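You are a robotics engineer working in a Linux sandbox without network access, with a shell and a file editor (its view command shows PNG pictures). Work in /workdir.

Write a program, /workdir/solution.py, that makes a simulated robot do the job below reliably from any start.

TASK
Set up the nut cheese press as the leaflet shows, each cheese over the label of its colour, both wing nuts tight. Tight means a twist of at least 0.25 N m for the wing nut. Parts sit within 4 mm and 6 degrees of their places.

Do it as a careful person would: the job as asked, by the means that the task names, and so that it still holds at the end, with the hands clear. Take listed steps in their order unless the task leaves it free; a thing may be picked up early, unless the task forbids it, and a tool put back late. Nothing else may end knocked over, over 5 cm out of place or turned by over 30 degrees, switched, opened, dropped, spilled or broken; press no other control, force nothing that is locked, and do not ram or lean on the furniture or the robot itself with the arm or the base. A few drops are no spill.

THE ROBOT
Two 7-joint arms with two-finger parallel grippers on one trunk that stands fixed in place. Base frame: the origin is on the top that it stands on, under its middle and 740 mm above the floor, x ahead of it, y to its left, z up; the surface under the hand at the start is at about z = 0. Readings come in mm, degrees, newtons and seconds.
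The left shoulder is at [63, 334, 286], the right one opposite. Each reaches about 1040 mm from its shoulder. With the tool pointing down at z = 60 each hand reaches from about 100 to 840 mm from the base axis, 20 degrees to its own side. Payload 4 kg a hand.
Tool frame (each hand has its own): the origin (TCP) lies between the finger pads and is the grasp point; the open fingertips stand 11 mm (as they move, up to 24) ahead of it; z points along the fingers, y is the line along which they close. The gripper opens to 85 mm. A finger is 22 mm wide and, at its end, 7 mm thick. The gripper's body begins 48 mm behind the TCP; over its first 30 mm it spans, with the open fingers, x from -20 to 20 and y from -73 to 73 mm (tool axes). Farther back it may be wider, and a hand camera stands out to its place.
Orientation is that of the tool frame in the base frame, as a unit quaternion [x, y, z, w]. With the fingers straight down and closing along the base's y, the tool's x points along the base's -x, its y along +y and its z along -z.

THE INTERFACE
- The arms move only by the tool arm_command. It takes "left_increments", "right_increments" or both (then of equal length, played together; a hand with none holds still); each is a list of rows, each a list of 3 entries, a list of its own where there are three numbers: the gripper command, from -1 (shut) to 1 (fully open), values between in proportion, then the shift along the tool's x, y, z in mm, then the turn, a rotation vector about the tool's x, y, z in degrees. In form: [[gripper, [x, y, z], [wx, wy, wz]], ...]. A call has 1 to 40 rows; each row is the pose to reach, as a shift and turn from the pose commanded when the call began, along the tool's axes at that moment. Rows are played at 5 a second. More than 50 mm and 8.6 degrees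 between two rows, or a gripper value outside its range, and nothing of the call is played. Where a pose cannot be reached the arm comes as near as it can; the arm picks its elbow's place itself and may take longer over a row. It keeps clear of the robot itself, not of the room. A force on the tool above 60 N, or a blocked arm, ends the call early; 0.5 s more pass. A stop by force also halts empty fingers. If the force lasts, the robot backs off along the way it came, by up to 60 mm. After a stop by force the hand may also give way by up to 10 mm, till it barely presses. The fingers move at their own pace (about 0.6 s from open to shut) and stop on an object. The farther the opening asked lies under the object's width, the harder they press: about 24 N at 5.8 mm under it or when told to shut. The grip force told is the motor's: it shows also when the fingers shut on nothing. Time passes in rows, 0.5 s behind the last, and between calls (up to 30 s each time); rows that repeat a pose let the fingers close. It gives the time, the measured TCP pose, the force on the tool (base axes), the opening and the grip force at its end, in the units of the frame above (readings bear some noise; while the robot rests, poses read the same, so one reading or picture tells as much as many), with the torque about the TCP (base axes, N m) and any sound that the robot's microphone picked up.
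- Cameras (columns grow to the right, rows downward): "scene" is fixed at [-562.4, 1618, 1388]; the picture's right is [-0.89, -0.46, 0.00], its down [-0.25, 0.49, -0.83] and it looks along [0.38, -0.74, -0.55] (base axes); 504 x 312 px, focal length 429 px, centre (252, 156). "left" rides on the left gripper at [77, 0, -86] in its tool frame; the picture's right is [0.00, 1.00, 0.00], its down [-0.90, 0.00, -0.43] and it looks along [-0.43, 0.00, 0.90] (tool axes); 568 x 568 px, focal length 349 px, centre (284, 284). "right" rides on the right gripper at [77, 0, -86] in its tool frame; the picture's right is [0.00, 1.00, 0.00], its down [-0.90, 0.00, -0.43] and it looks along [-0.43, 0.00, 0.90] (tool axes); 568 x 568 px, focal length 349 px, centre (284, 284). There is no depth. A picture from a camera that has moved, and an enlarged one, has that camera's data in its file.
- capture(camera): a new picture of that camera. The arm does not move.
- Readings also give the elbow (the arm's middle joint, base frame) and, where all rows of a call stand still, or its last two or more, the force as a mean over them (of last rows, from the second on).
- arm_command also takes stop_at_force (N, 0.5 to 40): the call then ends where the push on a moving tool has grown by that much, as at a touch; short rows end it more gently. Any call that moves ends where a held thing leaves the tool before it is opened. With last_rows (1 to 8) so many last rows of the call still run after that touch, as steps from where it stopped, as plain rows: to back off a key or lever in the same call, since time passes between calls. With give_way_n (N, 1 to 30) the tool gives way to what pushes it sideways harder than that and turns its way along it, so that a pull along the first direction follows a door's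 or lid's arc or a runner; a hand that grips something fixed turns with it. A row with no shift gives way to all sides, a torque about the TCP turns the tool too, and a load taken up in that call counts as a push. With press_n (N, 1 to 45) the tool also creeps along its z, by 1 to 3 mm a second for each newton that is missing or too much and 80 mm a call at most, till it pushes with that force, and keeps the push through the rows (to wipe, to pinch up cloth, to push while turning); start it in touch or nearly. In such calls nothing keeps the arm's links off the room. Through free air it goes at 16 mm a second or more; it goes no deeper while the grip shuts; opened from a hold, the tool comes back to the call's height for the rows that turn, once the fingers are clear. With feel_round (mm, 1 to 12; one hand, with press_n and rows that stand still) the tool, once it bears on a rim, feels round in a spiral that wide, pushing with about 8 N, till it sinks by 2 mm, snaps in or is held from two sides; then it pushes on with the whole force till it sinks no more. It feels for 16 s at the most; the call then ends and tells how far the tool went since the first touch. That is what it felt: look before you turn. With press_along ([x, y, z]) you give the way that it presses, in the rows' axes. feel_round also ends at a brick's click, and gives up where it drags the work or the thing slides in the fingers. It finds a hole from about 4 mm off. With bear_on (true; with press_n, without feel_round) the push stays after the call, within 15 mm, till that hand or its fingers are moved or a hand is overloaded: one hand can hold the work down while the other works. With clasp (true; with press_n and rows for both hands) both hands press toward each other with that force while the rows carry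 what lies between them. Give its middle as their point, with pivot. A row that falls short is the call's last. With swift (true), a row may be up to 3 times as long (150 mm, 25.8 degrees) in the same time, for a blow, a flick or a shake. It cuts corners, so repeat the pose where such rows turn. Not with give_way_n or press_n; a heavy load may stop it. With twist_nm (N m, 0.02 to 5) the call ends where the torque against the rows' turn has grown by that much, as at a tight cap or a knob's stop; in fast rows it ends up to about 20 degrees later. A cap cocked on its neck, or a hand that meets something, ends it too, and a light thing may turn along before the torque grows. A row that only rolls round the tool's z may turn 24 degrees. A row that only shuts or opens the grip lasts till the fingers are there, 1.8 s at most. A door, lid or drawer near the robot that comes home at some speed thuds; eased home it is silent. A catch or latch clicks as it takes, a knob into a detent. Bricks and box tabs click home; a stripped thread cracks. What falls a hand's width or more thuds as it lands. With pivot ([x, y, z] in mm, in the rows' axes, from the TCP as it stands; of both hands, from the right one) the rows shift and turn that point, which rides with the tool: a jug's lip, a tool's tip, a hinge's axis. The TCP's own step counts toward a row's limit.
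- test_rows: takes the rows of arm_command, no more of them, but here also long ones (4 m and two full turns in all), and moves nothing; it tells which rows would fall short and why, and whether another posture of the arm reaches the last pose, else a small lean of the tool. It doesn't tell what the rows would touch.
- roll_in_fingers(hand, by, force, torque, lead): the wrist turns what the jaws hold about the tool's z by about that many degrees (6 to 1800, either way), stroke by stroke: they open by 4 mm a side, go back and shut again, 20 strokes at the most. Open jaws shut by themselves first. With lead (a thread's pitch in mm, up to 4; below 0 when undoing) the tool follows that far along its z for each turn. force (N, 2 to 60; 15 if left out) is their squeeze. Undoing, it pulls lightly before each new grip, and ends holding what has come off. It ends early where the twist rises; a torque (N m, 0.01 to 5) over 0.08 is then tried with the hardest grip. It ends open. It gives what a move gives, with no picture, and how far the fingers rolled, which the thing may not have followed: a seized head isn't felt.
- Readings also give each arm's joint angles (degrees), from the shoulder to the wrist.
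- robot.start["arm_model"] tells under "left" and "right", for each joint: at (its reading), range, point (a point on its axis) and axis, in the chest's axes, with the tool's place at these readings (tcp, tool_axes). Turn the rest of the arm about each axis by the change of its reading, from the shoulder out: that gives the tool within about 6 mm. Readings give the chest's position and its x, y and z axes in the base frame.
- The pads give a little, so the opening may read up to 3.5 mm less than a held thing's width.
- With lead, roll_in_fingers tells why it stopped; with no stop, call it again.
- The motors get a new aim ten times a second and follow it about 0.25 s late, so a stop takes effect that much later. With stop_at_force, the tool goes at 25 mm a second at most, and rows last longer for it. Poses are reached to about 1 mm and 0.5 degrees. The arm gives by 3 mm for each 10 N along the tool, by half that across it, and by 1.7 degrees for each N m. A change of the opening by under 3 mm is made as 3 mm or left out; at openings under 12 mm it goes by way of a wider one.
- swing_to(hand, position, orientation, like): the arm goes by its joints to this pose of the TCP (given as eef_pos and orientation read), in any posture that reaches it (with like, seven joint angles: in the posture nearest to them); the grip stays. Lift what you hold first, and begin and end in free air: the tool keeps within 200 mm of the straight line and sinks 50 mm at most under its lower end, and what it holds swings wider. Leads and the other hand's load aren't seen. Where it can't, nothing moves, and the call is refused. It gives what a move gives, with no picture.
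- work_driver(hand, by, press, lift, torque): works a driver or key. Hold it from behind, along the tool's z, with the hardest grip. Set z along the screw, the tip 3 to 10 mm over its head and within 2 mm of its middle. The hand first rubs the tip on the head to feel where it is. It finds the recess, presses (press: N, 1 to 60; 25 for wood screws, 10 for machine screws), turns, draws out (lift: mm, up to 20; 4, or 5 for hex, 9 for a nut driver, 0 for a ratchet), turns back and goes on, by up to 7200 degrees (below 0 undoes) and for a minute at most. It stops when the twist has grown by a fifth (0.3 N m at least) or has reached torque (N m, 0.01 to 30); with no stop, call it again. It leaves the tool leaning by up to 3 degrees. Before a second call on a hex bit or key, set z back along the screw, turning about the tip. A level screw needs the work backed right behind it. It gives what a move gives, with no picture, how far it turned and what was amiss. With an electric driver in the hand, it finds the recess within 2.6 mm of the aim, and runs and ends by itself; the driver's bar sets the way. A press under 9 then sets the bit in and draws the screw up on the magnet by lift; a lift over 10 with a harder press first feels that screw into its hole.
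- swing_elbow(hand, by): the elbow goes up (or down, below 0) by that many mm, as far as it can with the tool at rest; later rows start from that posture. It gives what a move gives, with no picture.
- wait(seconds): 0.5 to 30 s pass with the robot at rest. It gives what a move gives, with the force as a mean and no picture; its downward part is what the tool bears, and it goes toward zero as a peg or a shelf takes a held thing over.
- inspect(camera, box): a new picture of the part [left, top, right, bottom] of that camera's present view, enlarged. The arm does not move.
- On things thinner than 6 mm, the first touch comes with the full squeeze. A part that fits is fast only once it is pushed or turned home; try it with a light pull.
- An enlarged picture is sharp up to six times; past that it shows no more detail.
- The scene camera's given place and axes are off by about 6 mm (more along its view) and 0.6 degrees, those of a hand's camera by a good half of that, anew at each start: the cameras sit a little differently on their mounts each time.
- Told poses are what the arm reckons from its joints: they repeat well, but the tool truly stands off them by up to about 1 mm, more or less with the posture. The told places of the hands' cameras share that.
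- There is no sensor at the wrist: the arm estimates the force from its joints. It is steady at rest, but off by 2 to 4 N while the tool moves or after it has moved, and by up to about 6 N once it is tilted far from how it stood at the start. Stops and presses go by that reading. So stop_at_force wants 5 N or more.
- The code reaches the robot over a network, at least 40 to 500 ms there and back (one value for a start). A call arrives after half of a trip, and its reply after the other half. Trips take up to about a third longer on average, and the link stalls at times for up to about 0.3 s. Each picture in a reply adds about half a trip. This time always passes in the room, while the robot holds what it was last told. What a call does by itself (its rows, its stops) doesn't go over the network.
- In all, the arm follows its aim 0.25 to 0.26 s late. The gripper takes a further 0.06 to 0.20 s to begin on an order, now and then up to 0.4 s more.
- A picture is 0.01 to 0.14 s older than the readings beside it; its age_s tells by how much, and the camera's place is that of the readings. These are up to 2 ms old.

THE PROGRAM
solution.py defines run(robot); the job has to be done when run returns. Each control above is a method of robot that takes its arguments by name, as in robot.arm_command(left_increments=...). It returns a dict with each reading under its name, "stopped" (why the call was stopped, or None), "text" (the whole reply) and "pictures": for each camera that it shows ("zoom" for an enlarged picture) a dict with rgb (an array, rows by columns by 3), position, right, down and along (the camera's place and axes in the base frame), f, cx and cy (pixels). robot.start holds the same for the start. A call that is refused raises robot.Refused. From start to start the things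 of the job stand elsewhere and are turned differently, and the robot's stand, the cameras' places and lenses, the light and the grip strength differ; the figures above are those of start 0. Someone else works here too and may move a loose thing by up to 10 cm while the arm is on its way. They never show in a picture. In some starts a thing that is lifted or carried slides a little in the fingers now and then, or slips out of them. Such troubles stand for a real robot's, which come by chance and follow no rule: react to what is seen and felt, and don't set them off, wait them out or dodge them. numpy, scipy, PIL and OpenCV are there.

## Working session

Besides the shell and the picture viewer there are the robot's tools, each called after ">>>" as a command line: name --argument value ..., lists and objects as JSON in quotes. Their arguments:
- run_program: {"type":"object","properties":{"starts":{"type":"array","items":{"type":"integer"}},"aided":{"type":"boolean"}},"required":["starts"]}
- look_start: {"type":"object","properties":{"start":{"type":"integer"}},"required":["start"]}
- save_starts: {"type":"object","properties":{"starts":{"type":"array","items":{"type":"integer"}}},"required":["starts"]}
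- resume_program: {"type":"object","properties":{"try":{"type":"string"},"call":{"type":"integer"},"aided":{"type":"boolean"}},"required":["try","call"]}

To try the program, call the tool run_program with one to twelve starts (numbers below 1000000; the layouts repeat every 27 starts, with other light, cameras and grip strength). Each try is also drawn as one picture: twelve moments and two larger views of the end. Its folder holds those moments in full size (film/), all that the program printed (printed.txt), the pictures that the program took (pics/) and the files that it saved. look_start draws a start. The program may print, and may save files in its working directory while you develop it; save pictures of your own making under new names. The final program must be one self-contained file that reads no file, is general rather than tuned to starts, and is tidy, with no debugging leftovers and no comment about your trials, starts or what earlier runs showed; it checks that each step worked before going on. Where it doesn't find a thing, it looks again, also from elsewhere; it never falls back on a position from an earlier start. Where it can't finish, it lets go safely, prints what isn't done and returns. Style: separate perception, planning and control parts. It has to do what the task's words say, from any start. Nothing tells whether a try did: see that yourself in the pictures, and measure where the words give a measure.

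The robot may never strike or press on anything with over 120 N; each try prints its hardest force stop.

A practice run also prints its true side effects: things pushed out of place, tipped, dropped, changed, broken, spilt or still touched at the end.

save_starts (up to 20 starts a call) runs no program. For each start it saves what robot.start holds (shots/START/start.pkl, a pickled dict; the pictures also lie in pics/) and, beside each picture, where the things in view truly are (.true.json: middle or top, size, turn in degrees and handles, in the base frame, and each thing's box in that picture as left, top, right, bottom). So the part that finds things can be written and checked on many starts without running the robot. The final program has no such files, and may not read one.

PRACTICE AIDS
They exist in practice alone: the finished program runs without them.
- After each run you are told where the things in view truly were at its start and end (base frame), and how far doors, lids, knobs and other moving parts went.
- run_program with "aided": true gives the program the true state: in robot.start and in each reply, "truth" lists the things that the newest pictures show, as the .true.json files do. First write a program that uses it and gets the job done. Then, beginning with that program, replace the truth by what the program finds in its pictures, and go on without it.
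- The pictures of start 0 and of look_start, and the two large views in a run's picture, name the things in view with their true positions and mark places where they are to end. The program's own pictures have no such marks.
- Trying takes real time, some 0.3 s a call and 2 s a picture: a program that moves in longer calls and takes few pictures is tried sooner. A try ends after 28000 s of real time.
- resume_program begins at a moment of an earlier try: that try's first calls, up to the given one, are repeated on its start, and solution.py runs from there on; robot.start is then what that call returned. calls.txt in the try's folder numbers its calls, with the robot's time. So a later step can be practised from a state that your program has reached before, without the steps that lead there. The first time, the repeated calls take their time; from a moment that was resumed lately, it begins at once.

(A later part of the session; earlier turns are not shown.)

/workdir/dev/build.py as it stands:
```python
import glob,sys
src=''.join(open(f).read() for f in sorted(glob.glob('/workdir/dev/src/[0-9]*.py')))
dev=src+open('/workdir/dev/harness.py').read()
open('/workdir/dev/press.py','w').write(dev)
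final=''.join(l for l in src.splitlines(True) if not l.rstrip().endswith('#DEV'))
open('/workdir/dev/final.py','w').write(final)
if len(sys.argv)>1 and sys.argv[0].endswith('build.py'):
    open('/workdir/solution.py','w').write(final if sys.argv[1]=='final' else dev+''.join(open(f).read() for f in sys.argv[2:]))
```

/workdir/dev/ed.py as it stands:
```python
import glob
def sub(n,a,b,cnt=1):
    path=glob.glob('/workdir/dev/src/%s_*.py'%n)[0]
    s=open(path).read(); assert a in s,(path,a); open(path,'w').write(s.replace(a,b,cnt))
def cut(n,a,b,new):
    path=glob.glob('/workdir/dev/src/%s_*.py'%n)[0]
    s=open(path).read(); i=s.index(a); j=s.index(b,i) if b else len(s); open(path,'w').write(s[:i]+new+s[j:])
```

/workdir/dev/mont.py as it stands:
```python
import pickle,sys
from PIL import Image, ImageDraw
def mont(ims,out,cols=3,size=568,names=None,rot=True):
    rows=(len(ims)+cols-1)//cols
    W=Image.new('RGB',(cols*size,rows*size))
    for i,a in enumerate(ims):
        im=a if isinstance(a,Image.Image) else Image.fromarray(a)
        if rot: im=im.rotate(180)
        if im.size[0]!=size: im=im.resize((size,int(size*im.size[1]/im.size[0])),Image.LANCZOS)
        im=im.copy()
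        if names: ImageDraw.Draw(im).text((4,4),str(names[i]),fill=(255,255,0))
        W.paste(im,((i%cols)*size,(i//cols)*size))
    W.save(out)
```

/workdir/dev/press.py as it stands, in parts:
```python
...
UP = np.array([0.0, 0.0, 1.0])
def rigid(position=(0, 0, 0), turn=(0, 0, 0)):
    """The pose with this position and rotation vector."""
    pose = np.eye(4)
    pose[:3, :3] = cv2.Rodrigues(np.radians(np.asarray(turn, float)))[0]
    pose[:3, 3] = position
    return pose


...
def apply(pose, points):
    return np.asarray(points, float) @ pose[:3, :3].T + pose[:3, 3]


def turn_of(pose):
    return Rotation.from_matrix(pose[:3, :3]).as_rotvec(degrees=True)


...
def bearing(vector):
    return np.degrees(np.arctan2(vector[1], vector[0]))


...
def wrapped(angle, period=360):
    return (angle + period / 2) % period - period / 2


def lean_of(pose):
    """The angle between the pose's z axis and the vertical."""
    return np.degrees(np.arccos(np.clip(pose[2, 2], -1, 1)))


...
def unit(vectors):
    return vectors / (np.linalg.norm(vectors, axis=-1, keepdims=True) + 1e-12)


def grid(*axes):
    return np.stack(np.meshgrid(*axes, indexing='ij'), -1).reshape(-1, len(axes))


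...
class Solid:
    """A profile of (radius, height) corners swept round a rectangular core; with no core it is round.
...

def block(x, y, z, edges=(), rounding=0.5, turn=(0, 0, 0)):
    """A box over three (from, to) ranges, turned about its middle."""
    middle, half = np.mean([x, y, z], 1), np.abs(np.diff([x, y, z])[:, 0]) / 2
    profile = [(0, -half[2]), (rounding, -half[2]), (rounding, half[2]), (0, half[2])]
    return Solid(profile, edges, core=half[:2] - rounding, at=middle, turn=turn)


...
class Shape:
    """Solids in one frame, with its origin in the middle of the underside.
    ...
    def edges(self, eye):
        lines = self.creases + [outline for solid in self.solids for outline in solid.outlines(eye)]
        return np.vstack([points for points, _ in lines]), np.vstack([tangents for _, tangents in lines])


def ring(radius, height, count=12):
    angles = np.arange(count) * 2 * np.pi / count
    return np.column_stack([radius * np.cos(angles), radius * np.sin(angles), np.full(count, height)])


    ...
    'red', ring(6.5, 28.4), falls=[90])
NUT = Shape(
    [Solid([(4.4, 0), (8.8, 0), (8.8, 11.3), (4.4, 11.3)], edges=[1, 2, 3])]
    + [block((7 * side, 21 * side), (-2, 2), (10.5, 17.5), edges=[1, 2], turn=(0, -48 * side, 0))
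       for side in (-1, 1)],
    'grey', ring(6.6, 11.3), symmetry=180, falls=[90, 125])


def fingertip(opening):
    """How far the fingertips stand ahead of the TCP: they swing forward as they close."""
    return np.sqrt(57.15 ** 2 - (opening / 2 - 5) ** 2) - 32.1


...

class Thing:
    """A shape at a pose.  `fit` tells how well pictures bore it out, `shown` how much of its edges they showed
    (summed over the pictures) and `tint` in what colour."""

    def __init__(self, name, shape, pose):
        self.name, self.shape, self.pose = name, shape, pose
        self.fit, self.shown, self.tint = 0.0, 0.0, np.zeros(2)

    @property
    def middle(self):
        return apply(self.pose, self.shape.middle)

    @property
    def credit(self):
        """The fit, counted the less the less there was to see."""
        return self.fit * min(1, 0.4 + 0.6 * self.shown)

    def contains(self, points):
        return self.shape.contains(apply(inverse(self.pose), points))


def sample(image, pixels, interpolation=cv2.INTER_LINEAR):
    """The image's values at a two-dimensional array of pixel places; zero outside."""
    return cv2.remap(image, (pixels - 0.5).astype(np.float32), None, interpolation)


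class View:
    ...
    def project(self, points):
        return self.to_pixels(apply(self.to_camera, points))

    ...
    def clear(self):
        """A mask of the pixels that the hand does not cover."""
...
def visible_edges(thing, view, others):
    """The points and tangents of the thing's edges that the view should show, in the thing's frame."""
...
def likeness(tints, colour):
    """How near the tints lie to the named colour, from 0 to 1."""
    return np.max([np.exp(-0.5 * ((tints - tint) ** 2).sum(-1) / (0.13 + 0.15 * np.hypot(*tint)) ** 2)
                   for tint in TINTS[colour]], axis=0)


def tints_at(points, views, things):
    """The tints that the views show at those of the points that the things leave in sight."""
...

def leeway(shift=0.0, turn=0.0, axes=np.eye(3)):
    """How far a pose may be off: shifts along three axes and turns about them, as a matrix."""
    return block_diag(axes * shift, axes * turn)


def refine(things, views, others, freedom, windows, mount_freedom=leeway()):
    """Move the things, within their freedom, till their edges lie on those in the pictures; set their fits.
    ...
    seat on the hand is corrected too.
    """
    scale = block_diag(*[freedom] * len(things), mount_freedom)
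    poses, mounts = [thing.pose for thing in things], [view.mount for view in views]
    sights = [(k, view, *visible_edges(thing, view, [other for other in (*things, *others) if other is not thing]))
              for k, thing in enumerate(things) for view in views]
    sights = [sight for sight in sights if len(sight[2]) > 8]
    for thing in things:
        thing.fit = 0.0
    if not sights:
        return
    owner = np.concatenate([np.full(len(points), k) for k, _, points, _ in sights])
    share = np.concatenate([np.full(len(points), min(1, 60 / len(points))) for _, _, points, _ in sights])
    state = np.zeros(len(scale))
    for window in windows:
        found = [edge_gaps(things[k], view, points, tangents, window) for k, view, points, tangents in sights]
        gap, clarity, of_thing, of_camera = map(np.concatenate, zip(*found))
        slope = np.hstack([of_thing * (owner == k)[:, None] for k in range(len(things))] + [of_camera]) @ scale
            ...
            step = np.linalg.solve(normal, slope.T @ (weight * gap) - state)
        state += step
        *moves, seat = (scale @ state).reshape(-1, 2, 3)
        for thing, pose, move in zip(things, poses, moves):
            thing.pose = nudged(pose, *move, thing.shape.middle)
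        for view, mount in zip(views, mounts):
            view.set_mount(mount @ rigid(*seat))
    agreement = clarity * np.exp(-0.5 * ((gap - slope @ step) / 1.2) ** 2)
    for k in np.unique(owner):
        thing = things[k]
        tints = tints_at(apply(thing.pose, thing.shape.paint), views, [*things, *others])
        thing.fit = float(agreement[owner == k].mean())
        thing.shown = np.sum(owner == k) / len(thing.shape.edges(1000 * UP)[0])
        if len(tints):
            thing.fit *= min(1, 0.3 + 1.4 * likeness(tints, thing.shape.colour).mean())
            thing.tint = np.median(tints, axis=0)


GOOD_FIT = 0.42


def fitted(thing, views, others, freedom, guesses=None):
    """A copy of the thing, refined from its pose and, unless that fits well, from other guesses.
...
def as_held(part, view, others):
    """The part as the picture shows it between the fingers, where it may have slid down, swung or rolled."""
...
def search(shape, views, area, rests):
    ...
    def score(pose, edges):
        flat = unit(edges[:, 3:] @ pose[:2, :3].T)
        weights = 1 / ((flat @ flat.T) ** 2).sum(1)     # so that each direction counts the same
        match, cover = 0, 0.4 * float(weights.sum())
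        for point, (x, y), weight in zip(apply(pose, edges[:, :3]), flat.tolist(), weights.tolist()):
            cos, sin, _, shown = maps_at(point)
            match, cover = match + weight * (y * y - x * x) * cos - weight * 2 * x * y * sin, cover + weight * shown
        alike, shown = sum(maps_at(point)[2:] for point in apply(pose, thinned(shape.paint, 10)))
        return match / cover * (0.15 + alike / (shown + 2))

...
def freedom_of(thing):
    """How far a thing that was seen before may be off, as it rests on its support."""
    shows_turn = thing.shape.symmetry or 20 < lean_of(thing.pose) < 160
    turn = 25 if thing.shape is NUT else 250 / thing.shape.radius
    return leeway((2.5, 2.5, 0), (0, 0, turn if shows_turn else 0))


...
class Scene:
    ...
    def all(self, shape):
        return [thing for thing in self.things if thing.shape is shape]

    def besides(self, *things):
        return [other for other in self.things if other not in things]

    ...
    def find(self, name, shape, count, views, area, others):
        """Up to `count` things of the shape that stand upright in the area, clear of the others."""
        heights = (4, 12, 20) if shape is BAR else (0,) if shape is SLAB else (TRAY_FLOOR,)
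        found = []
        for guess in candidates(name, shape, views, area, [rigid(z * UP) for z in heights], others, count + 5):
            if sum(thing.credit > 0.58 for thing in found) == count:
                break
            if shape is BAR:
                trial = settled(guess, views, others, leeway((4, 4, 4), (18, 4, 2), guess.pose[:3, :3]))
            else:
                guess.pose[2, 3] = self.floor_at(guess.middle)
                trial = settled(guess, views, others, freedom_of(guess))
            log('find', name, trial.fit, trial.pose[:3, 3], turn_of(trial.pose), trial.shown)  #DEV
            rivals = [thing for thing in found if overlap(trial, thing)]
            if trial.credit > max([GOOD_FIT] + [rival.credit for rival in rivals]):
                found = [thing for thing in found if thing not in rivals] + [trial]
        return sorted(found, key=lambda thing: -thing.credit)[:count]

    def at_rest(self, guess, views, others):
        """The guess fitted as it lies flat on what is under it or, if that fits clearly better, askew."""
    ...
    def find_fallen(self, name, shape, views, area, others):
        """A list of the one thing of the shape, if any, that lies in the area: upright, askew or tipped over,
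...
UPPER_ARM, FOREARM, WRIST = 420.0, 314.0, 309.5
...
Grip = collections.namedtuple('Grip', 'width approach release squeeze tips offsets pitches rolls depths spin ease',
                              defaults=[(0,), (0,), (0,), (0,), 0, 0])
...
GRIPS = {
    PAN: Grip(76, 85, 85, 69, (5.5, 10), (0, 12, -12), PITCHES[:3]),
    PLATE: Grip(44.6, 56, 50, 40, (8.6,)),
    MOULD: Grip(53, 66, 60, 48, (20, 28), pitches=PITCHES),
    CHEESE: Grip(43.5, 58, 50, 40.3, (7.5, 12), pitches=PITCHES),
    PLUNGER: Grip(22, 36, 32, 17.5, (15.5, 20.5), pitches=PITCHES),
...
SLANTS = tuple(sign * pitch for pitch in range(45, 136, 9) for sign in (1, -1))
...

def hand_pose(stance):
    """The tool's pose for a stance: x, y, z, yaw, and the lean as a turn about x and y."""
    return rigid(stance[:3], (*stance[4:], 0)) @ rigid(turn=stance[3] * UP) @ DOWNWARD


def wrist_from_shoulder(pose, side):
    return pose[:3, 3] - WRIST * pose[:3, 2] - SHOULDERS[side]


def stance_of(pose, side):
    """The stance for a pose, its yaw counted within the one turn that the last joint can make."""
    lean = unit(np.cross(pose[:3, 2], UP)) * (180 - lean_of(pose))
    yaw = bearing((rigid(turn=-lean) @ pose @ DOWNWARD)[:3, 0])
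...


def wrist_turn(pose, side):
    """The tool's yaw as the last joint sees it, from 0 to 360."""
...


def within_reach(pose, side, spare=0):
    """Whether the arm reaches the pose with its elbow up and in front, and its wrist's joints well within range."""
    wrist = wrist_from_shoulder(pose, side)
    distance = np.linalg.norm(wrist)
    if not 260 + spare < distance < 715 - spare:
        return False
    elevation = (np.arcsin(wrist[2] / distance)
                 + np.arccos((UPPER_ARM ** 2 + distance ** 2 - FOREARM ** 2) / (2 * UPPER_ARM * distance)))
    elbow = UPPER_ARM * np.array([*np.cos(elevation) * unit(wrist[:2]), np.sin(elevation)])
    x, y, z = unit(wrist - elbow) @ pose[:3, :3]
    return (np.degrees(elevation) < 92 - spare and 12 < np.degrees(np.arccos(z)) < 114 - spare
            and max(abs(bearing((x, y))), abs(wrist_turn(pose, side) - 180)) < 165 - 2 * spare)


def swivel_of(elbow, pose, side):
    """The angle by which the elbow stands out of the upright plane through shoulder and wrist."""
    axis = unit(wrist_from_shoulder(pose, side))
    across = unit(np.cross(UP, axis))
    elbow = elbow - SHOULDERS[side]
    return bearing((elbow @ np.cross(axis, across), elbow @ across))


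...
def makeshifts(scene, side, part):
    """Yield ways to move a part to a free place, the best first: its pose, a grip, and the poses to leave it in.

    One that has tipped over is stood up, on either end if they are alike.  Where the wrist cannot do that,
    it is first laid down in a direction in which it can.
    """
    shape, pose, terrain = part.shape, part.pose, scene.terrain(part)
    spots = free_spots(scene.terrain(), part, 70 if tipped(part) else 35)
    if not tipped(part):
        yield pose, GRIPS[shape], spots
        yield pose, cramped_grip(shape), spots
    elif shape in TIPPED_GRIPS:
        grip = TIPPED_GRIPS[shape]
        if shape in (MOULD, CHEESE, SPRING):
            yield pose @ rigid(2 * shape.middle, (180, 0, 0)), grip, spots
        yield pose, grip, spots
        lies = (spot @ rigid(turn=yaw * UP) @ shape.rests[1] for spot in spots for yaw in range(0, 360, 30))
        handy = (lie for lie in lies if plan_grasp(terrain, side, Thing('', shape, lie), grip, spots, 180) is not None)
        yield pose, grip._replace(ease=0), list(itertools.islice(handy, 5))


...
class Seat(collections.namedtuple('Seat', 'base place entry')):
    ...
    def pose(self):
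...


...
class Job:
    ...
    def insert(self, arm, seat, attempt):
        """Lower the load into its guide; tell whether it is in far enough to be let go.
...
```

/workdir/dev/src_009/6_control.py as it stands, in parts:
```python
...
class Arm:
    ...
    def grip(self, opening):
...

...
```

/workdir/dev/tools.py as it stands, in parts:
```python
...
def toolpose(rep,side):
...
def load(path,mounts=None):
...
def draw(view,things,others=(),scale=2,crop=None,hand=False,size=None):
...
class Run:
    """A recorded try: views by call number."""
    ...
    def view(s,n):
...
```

View /tmp/m.png

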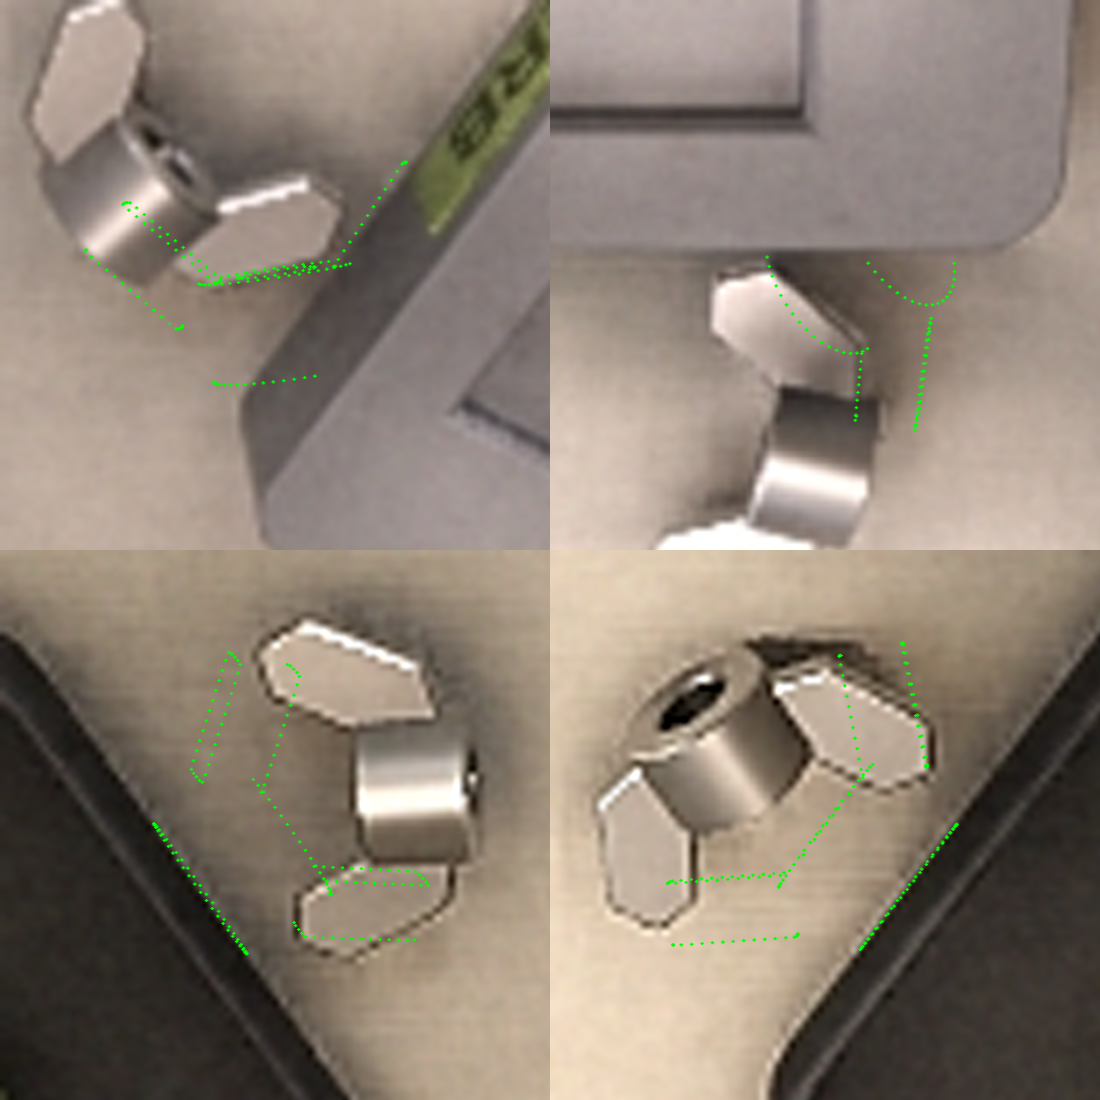

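```bash
cd /workdir; cat > /tmp/n3.py <<'E'
import sys; sys.path.insert(0,'/workdir/dev')
from tools import *
HUB=Shape([Solid([(4.4, 0), (8.8, 0), (8.8, 11.3), (4.4, 11.3)], edges=[0,1, 2, 3],walls=[1])],'grey',ring(6.6,11.3))
ims=[];rect=[]
for r,ns,px in (('014_start44',(53,55),((315,285),(287,238))),('014_start50',(64,66),((255,287),(317,284)))):
    R=Run(r); vs=[R.view(n) for n in ns]; sc=R.scene(ns[-1]); others=[t for t in sc.things if t.shape is not NUT]
    A=np.zeros((3,3));b=np.zeros(3)
    for v,u in zip(vs,px):
        d=unit(v.camera[:3,:3]@np.array([*(np.array(u)-v.centre)/v.focal,1])); M=np.eye(3)-np.outer(d,d); A+=M; b+=M@v.eye
    p=np.linalg.solve(A,b); print(p); p[2]=10
    best=None
    for roll in (105,120):
      for yaw in range(0,360,15):
            g=Thing('n',HUB,rigid(p)@rigid(turn=yaw*UP)@rigid(turn=(roll,0,0))@rigid(-HUB.middle))
            refine([g],vs,others,leeway(2,9),(4,2.5,1.5,1,1))
            if best is None or g.fit>best.fit: best=g
    z=best.pose[:3,2]; x=unit(np.cross(UP,z)); best.pose[:3,:3]=np.column_stack([x,np.cross(z,x),z])
    print(best.fit,best.middle,lean_of(best.pose),z,apply(best.pose,HUB.skin)[:,2].min())
    pickle.dump(best.pose,open('/tmp/nut_%s.pkl'%r,'wb'))
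    for v in vs:
        ims.append(draw(v,[best],others,crop=(best.middle,25),size=410)[:400,:400])
        g=grid(np.arange(25,-25,-.125)+5,np.arange(-25,25,.125)); P=apply(best.pose,np.column_stack([g[:,1],np.full(len(g),1.6*np.sign(best.pose[2,1])),g[:,0]])).reshape(400,400,3)
        im=sample(v.rgb,v.project(P),cv2.INTER_CUBIC).clip(0,255).astype(np.uint8)
        for k in range(0,400,40): im[k,::4]=(0,0,255); im[::4,k]=(0,0,255)
        rect.append(im)
cv2.imwrite('/tmp/m.png',np.vstack([np.hstack(ims),np.hstack(rect)])[...,::-1])
E
time python /tmp/n3.py
```

```text
[ 267.9  -122.54   10.76]
0.5269840650148381 [ 266.3  -124.85    8.44] 88.71957504157979 [-0.23 -0.97  0.02] -0.31099857846601786
[ 264.3  -150.35   10.67]
0.6066565905354004 [ 262.35 -150.44    8.21] 87.82445005951142 [-0.47 -0.88  0.04] -0.6318250209311369
real	0m4.406s
user	0m4.616s
sys	0m0.151s
```

View /tmp/m.png

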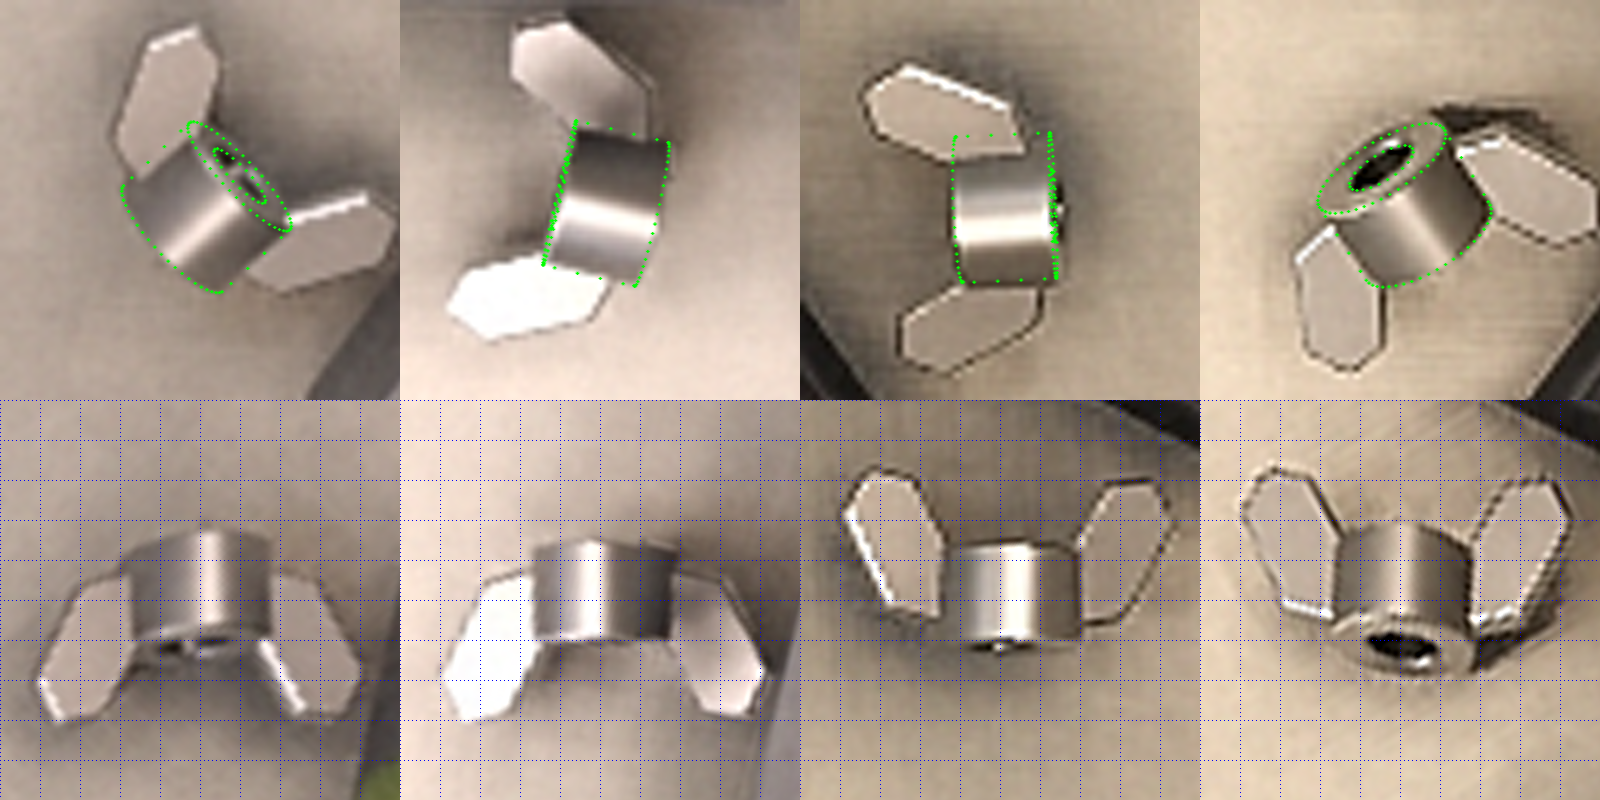

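```bash
cd /workdir; cp dev/press.py /tmp/press_old.py; python - <<'E'
import sys; sys.path.insert(0,'/workdir/dev')
from ed import *
sub(2,'''def block(x, y, z, edges=()''','''class Slice(Solid):
    """A thin slice along the axis of a round solid, such as a pair of wings."""

    def __init__(self, profile, thickness):
        super().__init__(profile)
        self.half = thickness / 2

    def contains(self, points):
        return super().contains(points) & (np.abs(points[:, 1]) < self.half - self.CELL)

    def creases(self, step=1.6):
        for a, b, (x, y) in ((a, b, signs) for a, b in zip(self.profile, self.profile[1:])
                             for signs in grid((-1, 1), (-self.half, self.half))):
            ends = np.array([(x * a[0], y, a[1]), (x * b[0], y, b[1])])
            points = np.linspace(*ends, 2 * int(np.ceil(np.linalg.norm(b - a) / step)) + 1)[1::2]
            yield points, np.tile(unit(ends[1] - ends[0]), (len(points), 1))

    def skin(self, step):
        return np.vstack([points for points, _ in self.creases(min(step, 1.6))])


def block(x, y, z, edges=()''')
cut(2,'NUT = Shape(','\n\ndef fingertip','''NUT = Shape(
    [Solid([(4.4, 0), (8.8, 0), (8.8, 11.3), (4.4, 11.3)], edges=[1, 2, 3], walls=[1]),
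     Slice([(8, 2.6), (14.5, 3.8), (20.5, 16.1), (18.2, 20.8), (12.8, 20.3), (8, 12)], 3.6)],
    'grey', ring(6.6, 11.3), symmetry=180, falls=[90, 127])
''')
E
python dev/build.py dev; grep -n -A8 "^NUT = " dev/src/2_shapes.py
cat > /tmp/n4.py <<'E'
import sys; sys.path.insert(0,'/workdir/dev')
from tools import *
def nut(th,walls,prof=[(8, 2.6), (14.5, 3.8), (20.5, 16.1), (18.2, 20.8), (12.8, 20.3), (8, 12)]):
    return Shape([Solid([(4.4, 0), (8.8, 0), (8.8, 11.3), (4.4, 11.3)], edges=[1, 2, 3], walls=walls),Slice(prof,th)],'grey', ring(6.6, 11.3), symmetry=180)
OLD=Shape([Solid([(4.4, 0), (8.8, 0), (8.8, 11.3), (4.4, 11.3)], edges=[1, 2, 3])]
    + [block((7 * side, 21 * side), (-2, 2), (10.5, 17.5), edges=[1, 2], turn=(0, -48 * side, 0)) for side in (-1, 1)],'grey', ring(6.6, 11.3), symmetry=180)
models={'old':OLD,'2.4':nut(2.4,[1]),'3':nut(3,[1]),'3.6':nut(3.6,[1]),'4.2':nut(4.2,[1]),'3nw':nut(3,[])}
res=collections.defaultdict(list)
for d in sorted(glob.glob('runs/013_start*')):
    R=Run(d[5:])
    for l in R.log:
        kind='follow' if ' follow wing nut' in l else 'held' if ' held wing nut' in l else None
        if not kind: continue
        n=int(l.split()[0][1:]); v=R.view(n); sc=R.scene(n)
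        t=sc.load if kind=='held' else min(sc.all(NUT),key=lambda t:np.linalg.norm(t.middle-v.hand.pose[:3,3]))
        if kind=='follow' and t.middle[2]>100: kind='rod'
        if kind=='rod' and len(res['rod','old'])>=24: continue
        for k,sh in models.items():
            g=Thing('n',sh,t.pose); press.NUT=sh
            s=as_held(g,v,sc.besides(t)) if kind=='held' else fitted(g,[v],sc.besides(t),freedom_of(g))
            press.NUT=NUT
            if k=='old': ref=s
            res[kind,k].append([s.fit,*(v.hand.pose[:3,:3].T@(s.pose[:3,3]-ref.pose[:3,3])),wrapped(bearing(s.pose[:3,0])-bearing(ref.pose[:3,0]),180),lean_of(s.pose)])
for k in sorted(res): a=np.array(res[k]); print(k,len(a),'mean',a.mean(0),'sd',a.std(0),'minfit %.2f'%a[:,0].min())
E
time python /tmp/n4.py
```

```text
194:NUT = Shape(
195-    [Solid([(4.4, 0), (8.8, 0), (8.8, 11.3), (4.4, 11.3)], edges=[1, 2, 3], walls=[1]),
196-     Slice([(8, 2.6), (14.5, 3.8), (20.5, 16.1), (18.2, 20.8), (12.8, 20.3), (8, 12)], 3.6)],
197-    'grey', ring(6.6, 11.3), symmetry=180, falls=[90, 127])
198-
199-
200-def fingertip(opening):
201-    """How far the fingertips stand ahead of the TCP: they swing forward as they close."""
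202-    return np.sqrt(57.15 ** 2 - (opening / 2 - 5) ** 2) - 32.1
('follow', '2.4') 24 mean [ 0.65 -0.02  0.01 -0.    0.95  0.  ] sd [0.04 0.02 0.05 0.   1.19 0.  ] minfit 0.54
('follow', '3') 24 mean [ 0.68 -0.02  0.04 -0.    0.87  0.  ] sd [0.04 0.02 0.06 0.   0.89 0.  ] minfit 0.58
('follow', '3.6') 24 mean [ 0.67 -0.02  0.02 -0.    0.66  0.  ] sd [0.04 0.02 0.06 0.   0.72 0.  ] minfit 0.58
('follow', '3nw') 24 mean [ 0.69 -0.02  0.03 -0.    0.87  0.  ] sd [0.04 0.02 0.06 0.   0.89 0.  ] minfit 0.58
('follow', '4.2') 24 mean [ 0.65 -0.02  0.01 -0.    0.15  0.  ] sd [0.04 0.02 0.04 0.   0.74 0.  ] minfit 0.57
('follow', 'old') 24 mean [0.65 0.   0.   0.   0.   0.  ] sd [0.04 0.   0.   0.   0.   0.  ] minfit 0.58
('held', '2.4') 25 mean [ 0.51  0.01 -0.01  0.3  -0.25  1.25] sd [0.04 0.46 0.23 0.41 1.33 2.34] minfit 0.44
('held', '3') 25 mean [ 0.54  0.02 -0.    0.2   0.01  1.05] sd [0.04 0.36 0.17 0.21 1.11 2.01] minfit 0.46
('held', '3.6') 25 mean [ 0.55 -0.07  0.02  0.31 -0.09  1.07] sd [0.05 0.38 0.12 0.19 0.81 2.06] minfit 0.47
('held', '3nw') 25 mean [ 0.54  0.03 -0.    0.24  0.01  1.31] sd [0.04 0.36 0.17 0.29 1.11 2.29] minfit 0.47
('held', '4.2') 25 mean [ 0.53 -0.22  0.    0.61 -0.14  1.42] sd [0.06 0.32 0.11 0.43 0.58 2.34] minfit 0.44
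('held', 'old') 25 mean [0.51 0.   0.   0.   0.   0.79] sd [0.05 0.   0.   0.   0.   1.28] minfit 0.42
('rod', '2.4') 24 mean [ 0.57 -0.08 -0.11 -0.    0.55  0.  ] sd [0.08 0.14 0.27 0.   1.06 0.  ] minfit 0.23
('rod', '3') 24 mean [ 0.61 -0.07 -0.07 -0.    0.3   0.  ] sd [0.09 0.11 0.2  0.   0.71 0.  ] minfit 0.23
('rod', '3.6') 24 mean [ 0.64 -0.06 -0.02  0.    0.23  0.  ] sd [0.09 0.09 0.13 0.   0.48 0.  ] minfit 0.24
('rod', '3nw') 24 mean [ 0.61 -0.07 -0.07 -0.    0.29  0.  ] sd [0.08 0.1  0.2  0.   0.73 0.  ] minfit 0.24
('rod', '4.2') 24 mean [ 0.63 -0.04  0.01  0.    0.08  0.  ] sd [0.09 0.09 0.06 0.   0.35 0.  ] minfit 0.26
('rod', 'old') 24 mean [0.62 0.   0.   0.   0.   0.  ] sd [0.09 0.   0.   0.   0.   0.  ] minfit 0.24
real	4m54.940s
user	4m51.123s
sys	0m0.360s
```

```bash
cd /workdir; grep -h -B3 -A6 "follow wing nut 0.[0-3]" runs/013_start*/log.txt | cut -c1-220 | head -30; cat > /tmp/n5.py <<'E'
import sys,time; sys.path.insert(0,'/workdir/dev')
from tools import *
L=[]
press.log=lambda *a: L.append(a)
for r,ns in (('014_start44',(53,55)),('014_start50',(64,66))):
    R=Run(r); vs=[R.view(n) for n in ns]; sc=R.scene(ns[-1])
    t=min(sc.all(NUT),key=lambda t:np.linalg.norm(t.middle-(260,-120,20))); L.clear(); t0=time.time()
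    f=sc.find_fallen('n',NUT,vs,t.middle[:2]+np.array([[-120],[120]]),sc.besides(t))
    for a in L:
        if a[0]=='fallen' and max(a[3],a[8])>0.36: print('  ',a[2],'%.2f'%a[3],a[4],'%.0f'%a[5],a[6],'flat %.2f'%a[8],a[9])
    print(r,[(x.fit,x.credit,x.middle,lean_of(x.pose)) for x in f],time.time()-t0)
E
python /tmp/n5.py
```

```text
#372    r t=766.3 n=4 [345.3  95.  230.6 289.1  -0.1   0.1] e [0.7 0.2 0.6] [ 0.1 -0.1 -0.5] w 51.60 0.00 F [-2.4  2.5 -0.8] Tz -0.17 sw 2 q7 56 
#372 grasp wing nut 0.30 [ 346.08 -137.23  176.03  304.85   -0.     -0.  ]
#373    r t=768.5 n=7 [ 344.3 -137.5  235.7  304.5    0.1   -0.2] e [-1.78 -0.27 -0.33] [ 0.2 -0.2 -0.4] w 33.50 0.10 F [-1.5  1.   1.4] Tz -0.08 sw 1 q7 92 
#374 follow wing nut 0.24 [ 343.76 -135.4   148.91] [-2.32  1.83  0.  ]  124.57
#374 MISHAP the wing nut is not where it was
#375    r t=771.3 n=8 [ 416.8 -381.   229.5  299.8    0.2   -0.1] e [-3.2 -1.  -0.5] [ 0.2 -0.1 -0.2] w 33.50 0.10 F [-2.4  0.1 -0.3] Tz 0.06 sw 4 q7 134 
#376    l t=775.4 n=13 [346.  -46.1 174.   90.    0.4   0.2] e [-0.54 -0.08 -1.92] [0.4 0.2 0. ] w 84.80 0.00 F [ 0.6 -0.4  0.1] Tz -0.03 sw 11 q7 28 
#378    l t=779.4 n=16 [325.1  -8.4 174.  -30.1   0.2  -0.1] e [ 0.21  0.12 -1.92] [ 0.2 -0.1 -0.1] w 84.80 0.10 F [-0.6  0.  -0.5] Tz 0.04 sw 29 q7 130 
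#379 elbow 10.20
#380    peak 0.22021931 462.54 -61.02
   [ 267.56 -119.16   10.63] 0.61 [ 267.53 -120.35    7.79] 92 True flat 0.60 [ 267.48 -120.19    8.63]
   [ 230.06 -207.91   10.63] 0.41 [ 225.23 -209.64    8.65] 116 False flat 0.25 [ 227.93 -206.48   21.63]
   [ 268.81 -120.41    9.68] 0.61 [ 267.47 -120.38    7.71] 93 True flat 0.34 [ 268.4  -120.47    7.68]
   [ 351.31 -150.41   42.37] 0.45 [ 350.26 -148.5    47.39] 8 False flat 0.25 [ 350.47 -148.67   36.87]
014_start44 [(0.6111836137461483, 0.6111836137461483, array([ 267.47, -120.38,    7.71]), np.float64(93.25423840810292))] 66.03892111778259
   [ 381.64 -173.12   12.37] 0.63 [ 387.16 -180.81   11.46] 24 True flat 0.23 [ 381.77 -176.71   10.37]
   [ 260.39 -153.12   10.63] 0.62 [ 260.68 -154.2     9.12] 90 True flat 0.60 [ 260.66 -154.39    8.63]
   [ 261.64 -166.87   10.63] 0.38 [ 259.77 -166.48   10.27] 113 True flat 0.30 [ 261.89 -169.91    8.63]
   [ 267.89 -158.12    9.68] 0.37 [ 266.62 -158.8     9.28] 119 True flat 0.32 [ 267.31 -158.44    7.68]
   [ 380.39 -169.37   22.37] 0.62 [ 386.23 -176.9    20.15] 24 True flat 0.18 [ 379.46 -171.02   10.37]
   [ 239.14 -181.87   20.63] 0.47 [ 240.1  -180.87   13.78] 66 True flat 0.24 [ 240.76 -183.41   21.63]
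   [ 264.14 -153.12   20.63] 0.36 [ 266.42 -159.57    9.1 ] 118 True flat 0.27 [ 264.37 -157.12    8.63]
   [ 346.64 -115.62   20.63] 0.37 [ 344.   -112.39   11.37] 73 False flat 0.29 [ 346.25 -114.52   29.32]
014_start50 [(0.6286943996945025, 0.6286943996945025, array([ 387.16, -180.81,   11.46]), np.float64(24.038471717889063))] 72.7244656085968
```

```bash
cd /workdir; cat > /tmp/n6.py <<'E'
import sys,time; sys.path.insert(0,'/workdir/dev')
from tools import *
R=Run('014_start50'); vs=[R.view(n) for n in (64,66)]; sc=R.scene(66)
print([(t.middle,bearing(t.pose[:3,0])) for t in sc.all(NUT)],[v.eye for v in vs])
t=min(sc.all(NUT),key=lambda t:np.linalg.norm(t.middle-(260,-120,20)))
best=max((sc.at_rest(Thing('n',NUT,rigid((381.64,-173.12,2),y*UP)),vs,sc.besides(t)) for y in range(0,180,20)),key=lambda t:t.fit)
print(best.fit,best.shown,best.middle,[len(visible_edges(best,v,sc.besides(t))[0]) for v in vs],len(NUT.edges(1000*UP)[0]))
cv2.imwrite('/tmp/m.png',np.hstack([draw(v,[best],sc.besides(t),crop=(best.middle,60),size=560)[:550,:550] for v in vs])[...,::-1])
E
python /tmp/n6.py
```

```text
[(array([ 264.14, -123.12,   35.81]), np.float64(135.66203579666987)), (array([ 413.17, -340.32,   14.37]), np.float64(89.17608166911222))] [array([174.14, -74.86, 252.9 ]), array([349.94, -70.04, 252.5 ])]
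0.6358461363567358 1.3620689655172413 [ 387.28 -181.08   10.73] [201, 119] 232
```

View /tmp/m.png

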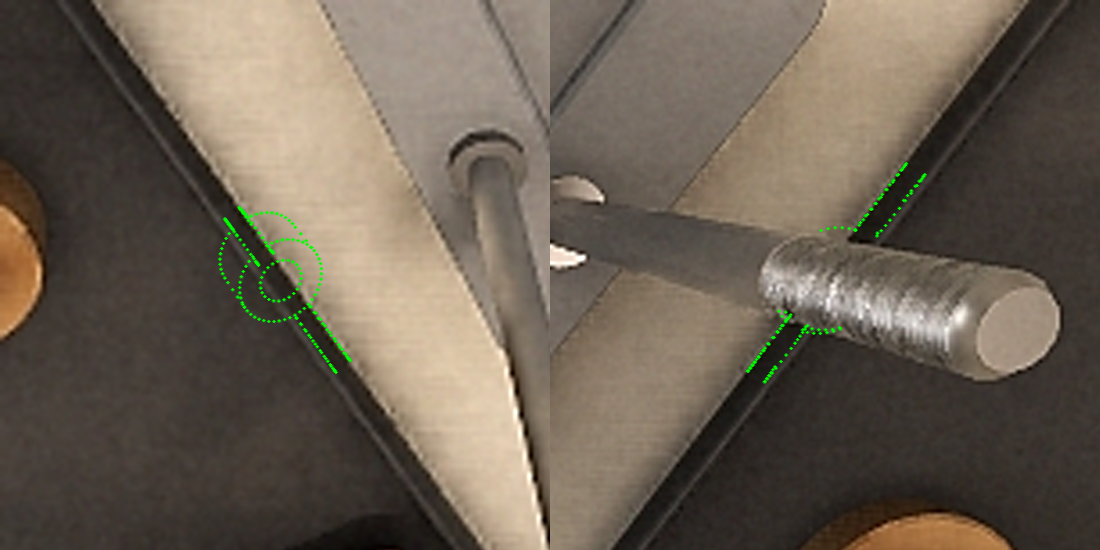

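```bash
cd /workdir; python - <<'E'
import sys; sys.path.insert(0,'/workdir/dev')
from ed import *
cut(3,'class Thing:','    def contains(self, points):','''class Thing:
    """A shape at a pose.  `fit` tells how well pictures bore it out and `tint` in what colour they showed it;
    `credit` is the fit, counted the less the less there was to see."""

    def __init__(self, name, shape, pose):
        self.name, self.shape, self.pose = name, shape, pose
        self.fit, self.credit, self.tint = 0.0, 0.0, np.zeros(2)

    @property
    def middle(self):
        return apply(self.pose, self.shape.middle)

''')
sub(3,'''        thing.fit = 0.0
    if not''','''        thing.fit = thing.credit = 0.0
    if not''')
cut(3,'    for k in np.unique(owner):','\n\nGOOD_FIT','''    for k in np.unique(owner):
        thing, own = things[k], owner == k
        tints = tints_at(apply(thing.pose, thing.shape.paint), views, [*things, *others])
        colour = min(1, 0.3 + 1.4 * likeness(tints, thing.shape.colour).mean()) if len(tints) else 1
        thing.tint = np.median(tints, axis=0) if len(tints) else thing.tint
        thing.fit = colour * agreement[own].mean()
        thing.credit = thing.fit
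        if thing.shape is NUT:      # seen from above its wings match any straight rim
            thing.credit = colour * np.average(agreement[own], weights=evenly(unit(of_thing[own, :3]), 8))
        thing.credit *= min(1, 0.4 + 0.6 * own.sum() / len(thing.shape.edges(1000 * UP)[0]))
''')
sub(3,'''def leeway(''','''def evenly(directions, sharpness=2):
    """Weights with which each direction counts the same, however many edge points share it."""
    return 1 / ((directions @ directions.T) ** sharpness).sum(1)


def leeway(''')
sub(4,'''        weights = 1 / ((flat @ flat.T) ** 2).sum(1)     # so that each direction counts the same
''','''        weights = evenly(flat)
''')
sub(4,"turn_of(trial.pose), trial.shown)","turn_of(trial.pose), trial.credit)")
E
python dev/build.py dev; grep -n "\.shown" dev/src/*; cat >> /tmp/n5.py <<'E'
E
python /tmp/n5.py; cat /tmp/c5.py; cat /tmp/t11.py | head -50
```

```text
   [ 267.56 -119.16   10.63] 0.65 [ 267.53 -120.35    7.79] 92 True flat 0.63 [ 267.48 -120.19    8.63]
   [ 268.81 -120.41    9.68] 0.66 [ 267.47 -120.38    7.71] 93 True flat 0.37 [ 268.4  -120.47    7.68]
014_start44 [(np.float64(0.6111836137461483), np.float64(0.6550121961125056), array([ 267.47, -120.38,    7.71]), np.float64(93.25423840810292))] 36.05702877044678
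   [ 260.39 -153.12   10.63] 0.63 [ 260.68 -154.2     9.12] 90 True flat 0.61 [ 260.66 -154.39    8.63]
   [ 267.89 -158.12    9.68] 0.37 [ 266.62 -158.8     9.28] 119 True flat 0.32 [ 267.31 -158.44    7.68]
   [ 264.14 -153.12   20.63] 0.36 [ 266.42 -159.57    9.1 ] 118 True flat 0.27 [ 264.37 -157.12    8.63]
014_start50 [(np.float64(0.6006988879773957), np.float64(0.6139715768349097), array([ 260.66, -154.39,    8.63]), np.float64(90.0))] 86.57655239105225
import sys,time; sys.path.insert(0,'/workdir/dev')
from tools import *
r=Run('013_start33'); L=r.looks()
def at(step): 
    n=int([l for l in r.log if '===== '+step in l][0].split()[0][1:]); return [m for m in L if m>n][0]
cases=(('spring',SPRING,'right',[(440,-170),(400,-300),(250,-100),(470,50)]),('wing nut',NUT,'right',[(440,-170),(400,-300),(250,-100)]),('plunger',PLUNGER,'right',[(260,-130),(440,-130)]),('cheese',CHEESE,'right',[(260,-130),(440,-130)]),('mould',MOULD,'left',[(260,120),(440,120)]))
for name,shape,side,places in cases[int(sys.argv[1])::2]:
    sc=r.scene(at(name)); part=[t for t in sc.all(shape) if t not in sc.press][0]
    for rest in shape.rests[1:]:
      for p in places:
        res=''; t0=time.time()
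        for yaw in range(0,360,45):
            part.pose=rigid((*p,sc.floor_at(p)),(0,0,yaw))@rest; out='   -   '
            for part.pose,grip,spots in makeshifts(sc,side,part):
                tool=plan_grasp(sc.terrain(part),side,part,grip,spots,180)
                if tool is not None:
                    hold=inverse(part.pose)@tool
                    rel=next(filter(lambda x:x is not None,(plan_release(sc.terrain(part),side,shape,grip,s,hold,180) for s in spots)))
                    out='%s%2.0f/%2.0f '%('S' if grip.ease else 'L',180-lean_of(tool),180-lean_of(rel)); break
            res+=out
        print(name,round(lean_of(rest)),p,res,'%.1fs'%((time.time()-t0)/8),flush=True)
import sys,time; sys.path.insert(0,'/workdir/dev')
from tools import *
press.ECHO=True
s=int(sys.argv[1])
V=load(f'runs/008_start{s}/log.pkl')
st=pickle.load(open(f'shots/{s}/start.pkl','rb'))
ROUTES=[]
class Fake:
    Refused=Exception
    def __init__(s): s.start=st; s.P={k:toolpose(st,k) for k in ('left','right')}; s.w={'left':85,'right':85}; s.t=0
    def arm_command(s,**kw):
        side='left' if 'left_increments' in kw else 'right'; rows=kw[side+'_increments']; base=s.P[side]; prev=base; pts=[base[:3,3]]
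        for g,p,r in rows:
            P=base@rigid(p,r); d=inverse(prev)@P; assert np.linalg.norm(d[:3,3])<=50 and (np.linalg.norm(turn_of(d))<=8.6 or np.linalg.norm(turn_of(d)[:2])<1e-4),(d,); prev=P; pts.append(P[:3,3])
        if getattr(J,side).load and len(rows)>8 and len(kw)==1: ROUTES.append((getattr(J,side).load.name,np.array(pts)))
        s.P[side]=P; s.t+=.5+.2*len(rows); s.w[side]=max((g+1)*42.5,s.held)
        r={'time_s':round(s.t,1),'stopped':'tug' if kw.get('stop_at_force')==8 else ('torque' if kw.get('twist_nm') and not kw.get('press_n') and J.right.load.pose[2,3]<140 else None),'text':''}
        for k,P in s.P.items():
            w=P[:3,3]-309.5*P[:3,2]
            r.update({k+'_eef_pos':P[:3,3],k+'_orientation':Rot.from_matrix(P[:3,:3]).as_quat(),k+'_grip_width':s.w[k],k+'_gripper_force':10,k+'_force':[0,0,0],k+'_ft_torque':[0,0,0],k+'_elbow':(w+SHOULDERS[k])/2+[0,0,300],k+'_joint angles':[0]*7})
        return r
    held=0
    def swing_elbow(s,**kw): return s.arm_command(**{kw['hand']+'_increments':[[1,[0,0,0],[0,0,0]]]})
R=Fake(); J=Job(R)
q={'left':iter('mid label l0 l1 l2'.split()),'right':iter('r0 r1 r2 r3'.split())}
Arm.look=lambda a: V.get(next(q[a.side],None))
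t0=time.time(); J.survey(); print('survey',time.time()-t0)
J.survey=lambda:None
Scene.follow=Scene.sits=lambda *a,**k:True
Scene.follow_rod=lambda *a:True
Scene.strays=lambda *a:[]
def ff(t,*a): t.fit=1; return t
press.fitted=press.as_held=ff
oi=Job.install
def inst(self,part,seat):
    R.held=GRIPS[part.shape].width; t=time.time(); r=oi(self,part,seat); print('cpu %.1f'%(time.time()-t)); return r
Job.install=inst
T0=J.scene.terrain()
try: J.assemble()
finally:
    im=cv2.cvtColor(np.clip(T0.heights*3+20,0,255).astype(np.uint8),cv2.COLOR_GRAY2RGB)[80:420,130:850]; im=cv2.resize(im,None,fx=2,fy=2); side=np.zeros((330,im.shape[1],3),np.uint8)
    for k,(n,p) in enumerate(ROUTES):
        c=tuple(int(x) for x in np.random.RandomState(k).randint(60,255,3)); u=(((p[:,1]+780)/1.5-130)*2).astype(int); v=((p[:,0]/1.5-80)*2).astype(int); w=(329-p[:,2]*1.33).astype(int)
        for img,y in ((im,v),(side,w)):
            cv2.polylines(img,[np.column_stack([u,y]).astype(np.int32)],False,c,1)
            for a,b in zip(u,y): cv2.circle(img,(int(a),int(b)),2,c,-1)
    cv2.imwrite('/tmp/m.png',np.vstack([im,side]))
```

```bash
cd /workdir; python - <<'E'
import sys; sys.path.insert(0,'/workdir/dev')
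from ed import *
cut(5,'def within_reach(','\n\ndef swivel_of','''def within_reach(pose, side, spare=0):
    """Whether the arm reaches the pose with its elbow up and in front, its wrist bent downward (else it may
    flip over), and the wrist's joints well within range."""
    wrist = wrist_from_shoulder(pose, side)
    distance = np.linalg.norm(wrist)
    if not 260 + spare < distance < 715 - spare:
        return False
    elevation = (np.arcsin(wrist[2] / distance)
                 + np.arccos((UPPER_ARM ** 2 + distance ** 2 - FOREARM ** 2) / (2 * UPPER_ARM * distance)))
    elbow = UPPER_ARM * np.array([*np.cos(elevation) * unit(wrist[:2]), np.sin(elevation)])
    forearm = unit(wrist - elbow)
    bend = np.cross(unit(np.cross(UP, wrist)), forearm) @ pose[:3, 2]
    x, y, z = forearm @ pose[:3, :3]
    return (np.degrees(elevation) < 92 - spare and bend > 0.19 and np.degrees(np.arccos(z)) < 114 - spare
            and max(abs(bearing((x, y))), abs(wrist_turn(pose, side) - 180)) < 165 - 2 * spare)
''')
sub(5,'''def hand_pose(stance):''','''def end_grip(shape):
    """How to take a round part by its ends, where it lies alongside something."""
    length = shape.height - shape.low[2] - 0.5
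    return Grip(length, length + 14, length + 10, length - 3.5, (shape.height - length / 2,), rolls=(90,),
                depths=(5, 1, -3))


def hand_pose(stance):''')
sub(5,'''        yield pose, grip._replace(ease=0), list(itertools.islice(handy, 5))
''','''        handy = list(itertools.islice(handy, 5))
        yield pose, grip._replace(ease=0), handy
        yield pose, GRIPS[NUT]._replace(pitches=SLANTS[10:12]) if shape is NUT else end_grip(shape), handy
''')
E
python dev/build.py dev; cat > /tmp/q5.py <<'E'
import sys; sys.path.insert(0,'/workdir/dev')
from tools import *
bad=collections.Counter(); n=0
for d in sorted(glob.glob('runs/013_start*')):
    s,c=pickle.load(open(d+'/calls.pkl','rb'))
    for name,kw,r in c:
        for side in ('left','right'):
            if side+'_increments' in kw:
                P=toolpose(r,side); n+=1
                if not within_reach(P,side): bad[side,tuple(np.round(stance_of(P,side)[[0,1,2,4,5]]/10).astype(int)*10),round(r[side+'_joint angles'][5]),round(r[side+'_joint angles'][4])]+=1
print(n,len(bad)); print(*list(bad.items())[:20],sep='\n')
E
python /tmp/q5.py | sed 's/np.int64//g'; (python /tmp/c5.py 0 > /tmp/c5_0.txt & sleep 3; python /tmp/c5.py 1 >/tmp/c5_1.txt; wait); cat /tmp/c5_?.txt
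```

```text
3448 0

spring 90 (440, -170) S36/39    -   L15/ 0 S23/57 S36/39 L23/23 L15/ 0 S23/57  5.2s
spring 90 (400, -300) S27/48 S23/57 S23/57 S23/57 S27/48 S36/39 S23/57 S23/57  2.3s
spring 90 (250, -100) S18/57 S18/57 S23/57 S23/57 S23/57 S18/57 S23/57 S23/57  2.1s
spring 90 (470, 50) S36/39 S23/57 S27/48 S23/57 S18/57 S23/57 S27/48 S23/57  1.6s
plunger 90 (260, -130) S 0/48 S47/20 S23/30 S18/30 S47/20 S47/20 S23/30 S31/39  1.3s
plunger 90 (440, -130) S35/30 S31/21 S27/21 S31/21 S35/30 S27/21 S 9/39 S23/30  1.5s
plunger 113 (260, -130) L 4/31 S52/21 S37/48 S37/48 S52/21 S52/21 S35/39 L15/23  2.1s
plunger 113 (440, -130) S37/48 S27/48 S23/48 S27/48 S43/39 S35/39 S27/48 S37/48  1.1s
mould 90 (260, 120) S31/30 S 0/57 S31/30 S47/20 S45/20 S39/21 S 9/48 S45/20  1.5s
mould 90 (440, 120) L15/ 0 S17/48 S15/57 S15/57 L 0/ 0 S23/39 S 9/48 S39/21  2.2s
wing nut 90 (440, -170)    -   L15/15 S15/60 S15/60 S 9/51 L15/15 S 9/51    -    5.2s
wing nut 90 (400, -300)    -   S18/42    -      -   S18/42 L 0/ 0 L 0/ 0    -    7.2s
wing nut 90 (250, -100) S 0/60 S 0/60 S 9/51 S 0/60 S 0/60 S18/42 S 0/60 L 0/ 0  2.9s
wing nut 127 (440, -170)    -      -      -      -      -      -      -      -    8.5s
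wing nut 127 (400, -300) L 8/45 L10/27    -      -   L10/27 L 1/36 L 1/36    -    8.9s
wing nut 127 (250, -100)    -      -      -      -      -      -      -      -    5.4s
cheese 90 (260, -130) S39/20 S47/20 S31/21 S 0/48 S 0/48 S18/30 S31/39 S18/30  0.9s
cheese 90 (440, -130) S31/39 S31/21 S31/39 S31/39 S31/39 S23/30 S18/30 S23/30  1.0s
```

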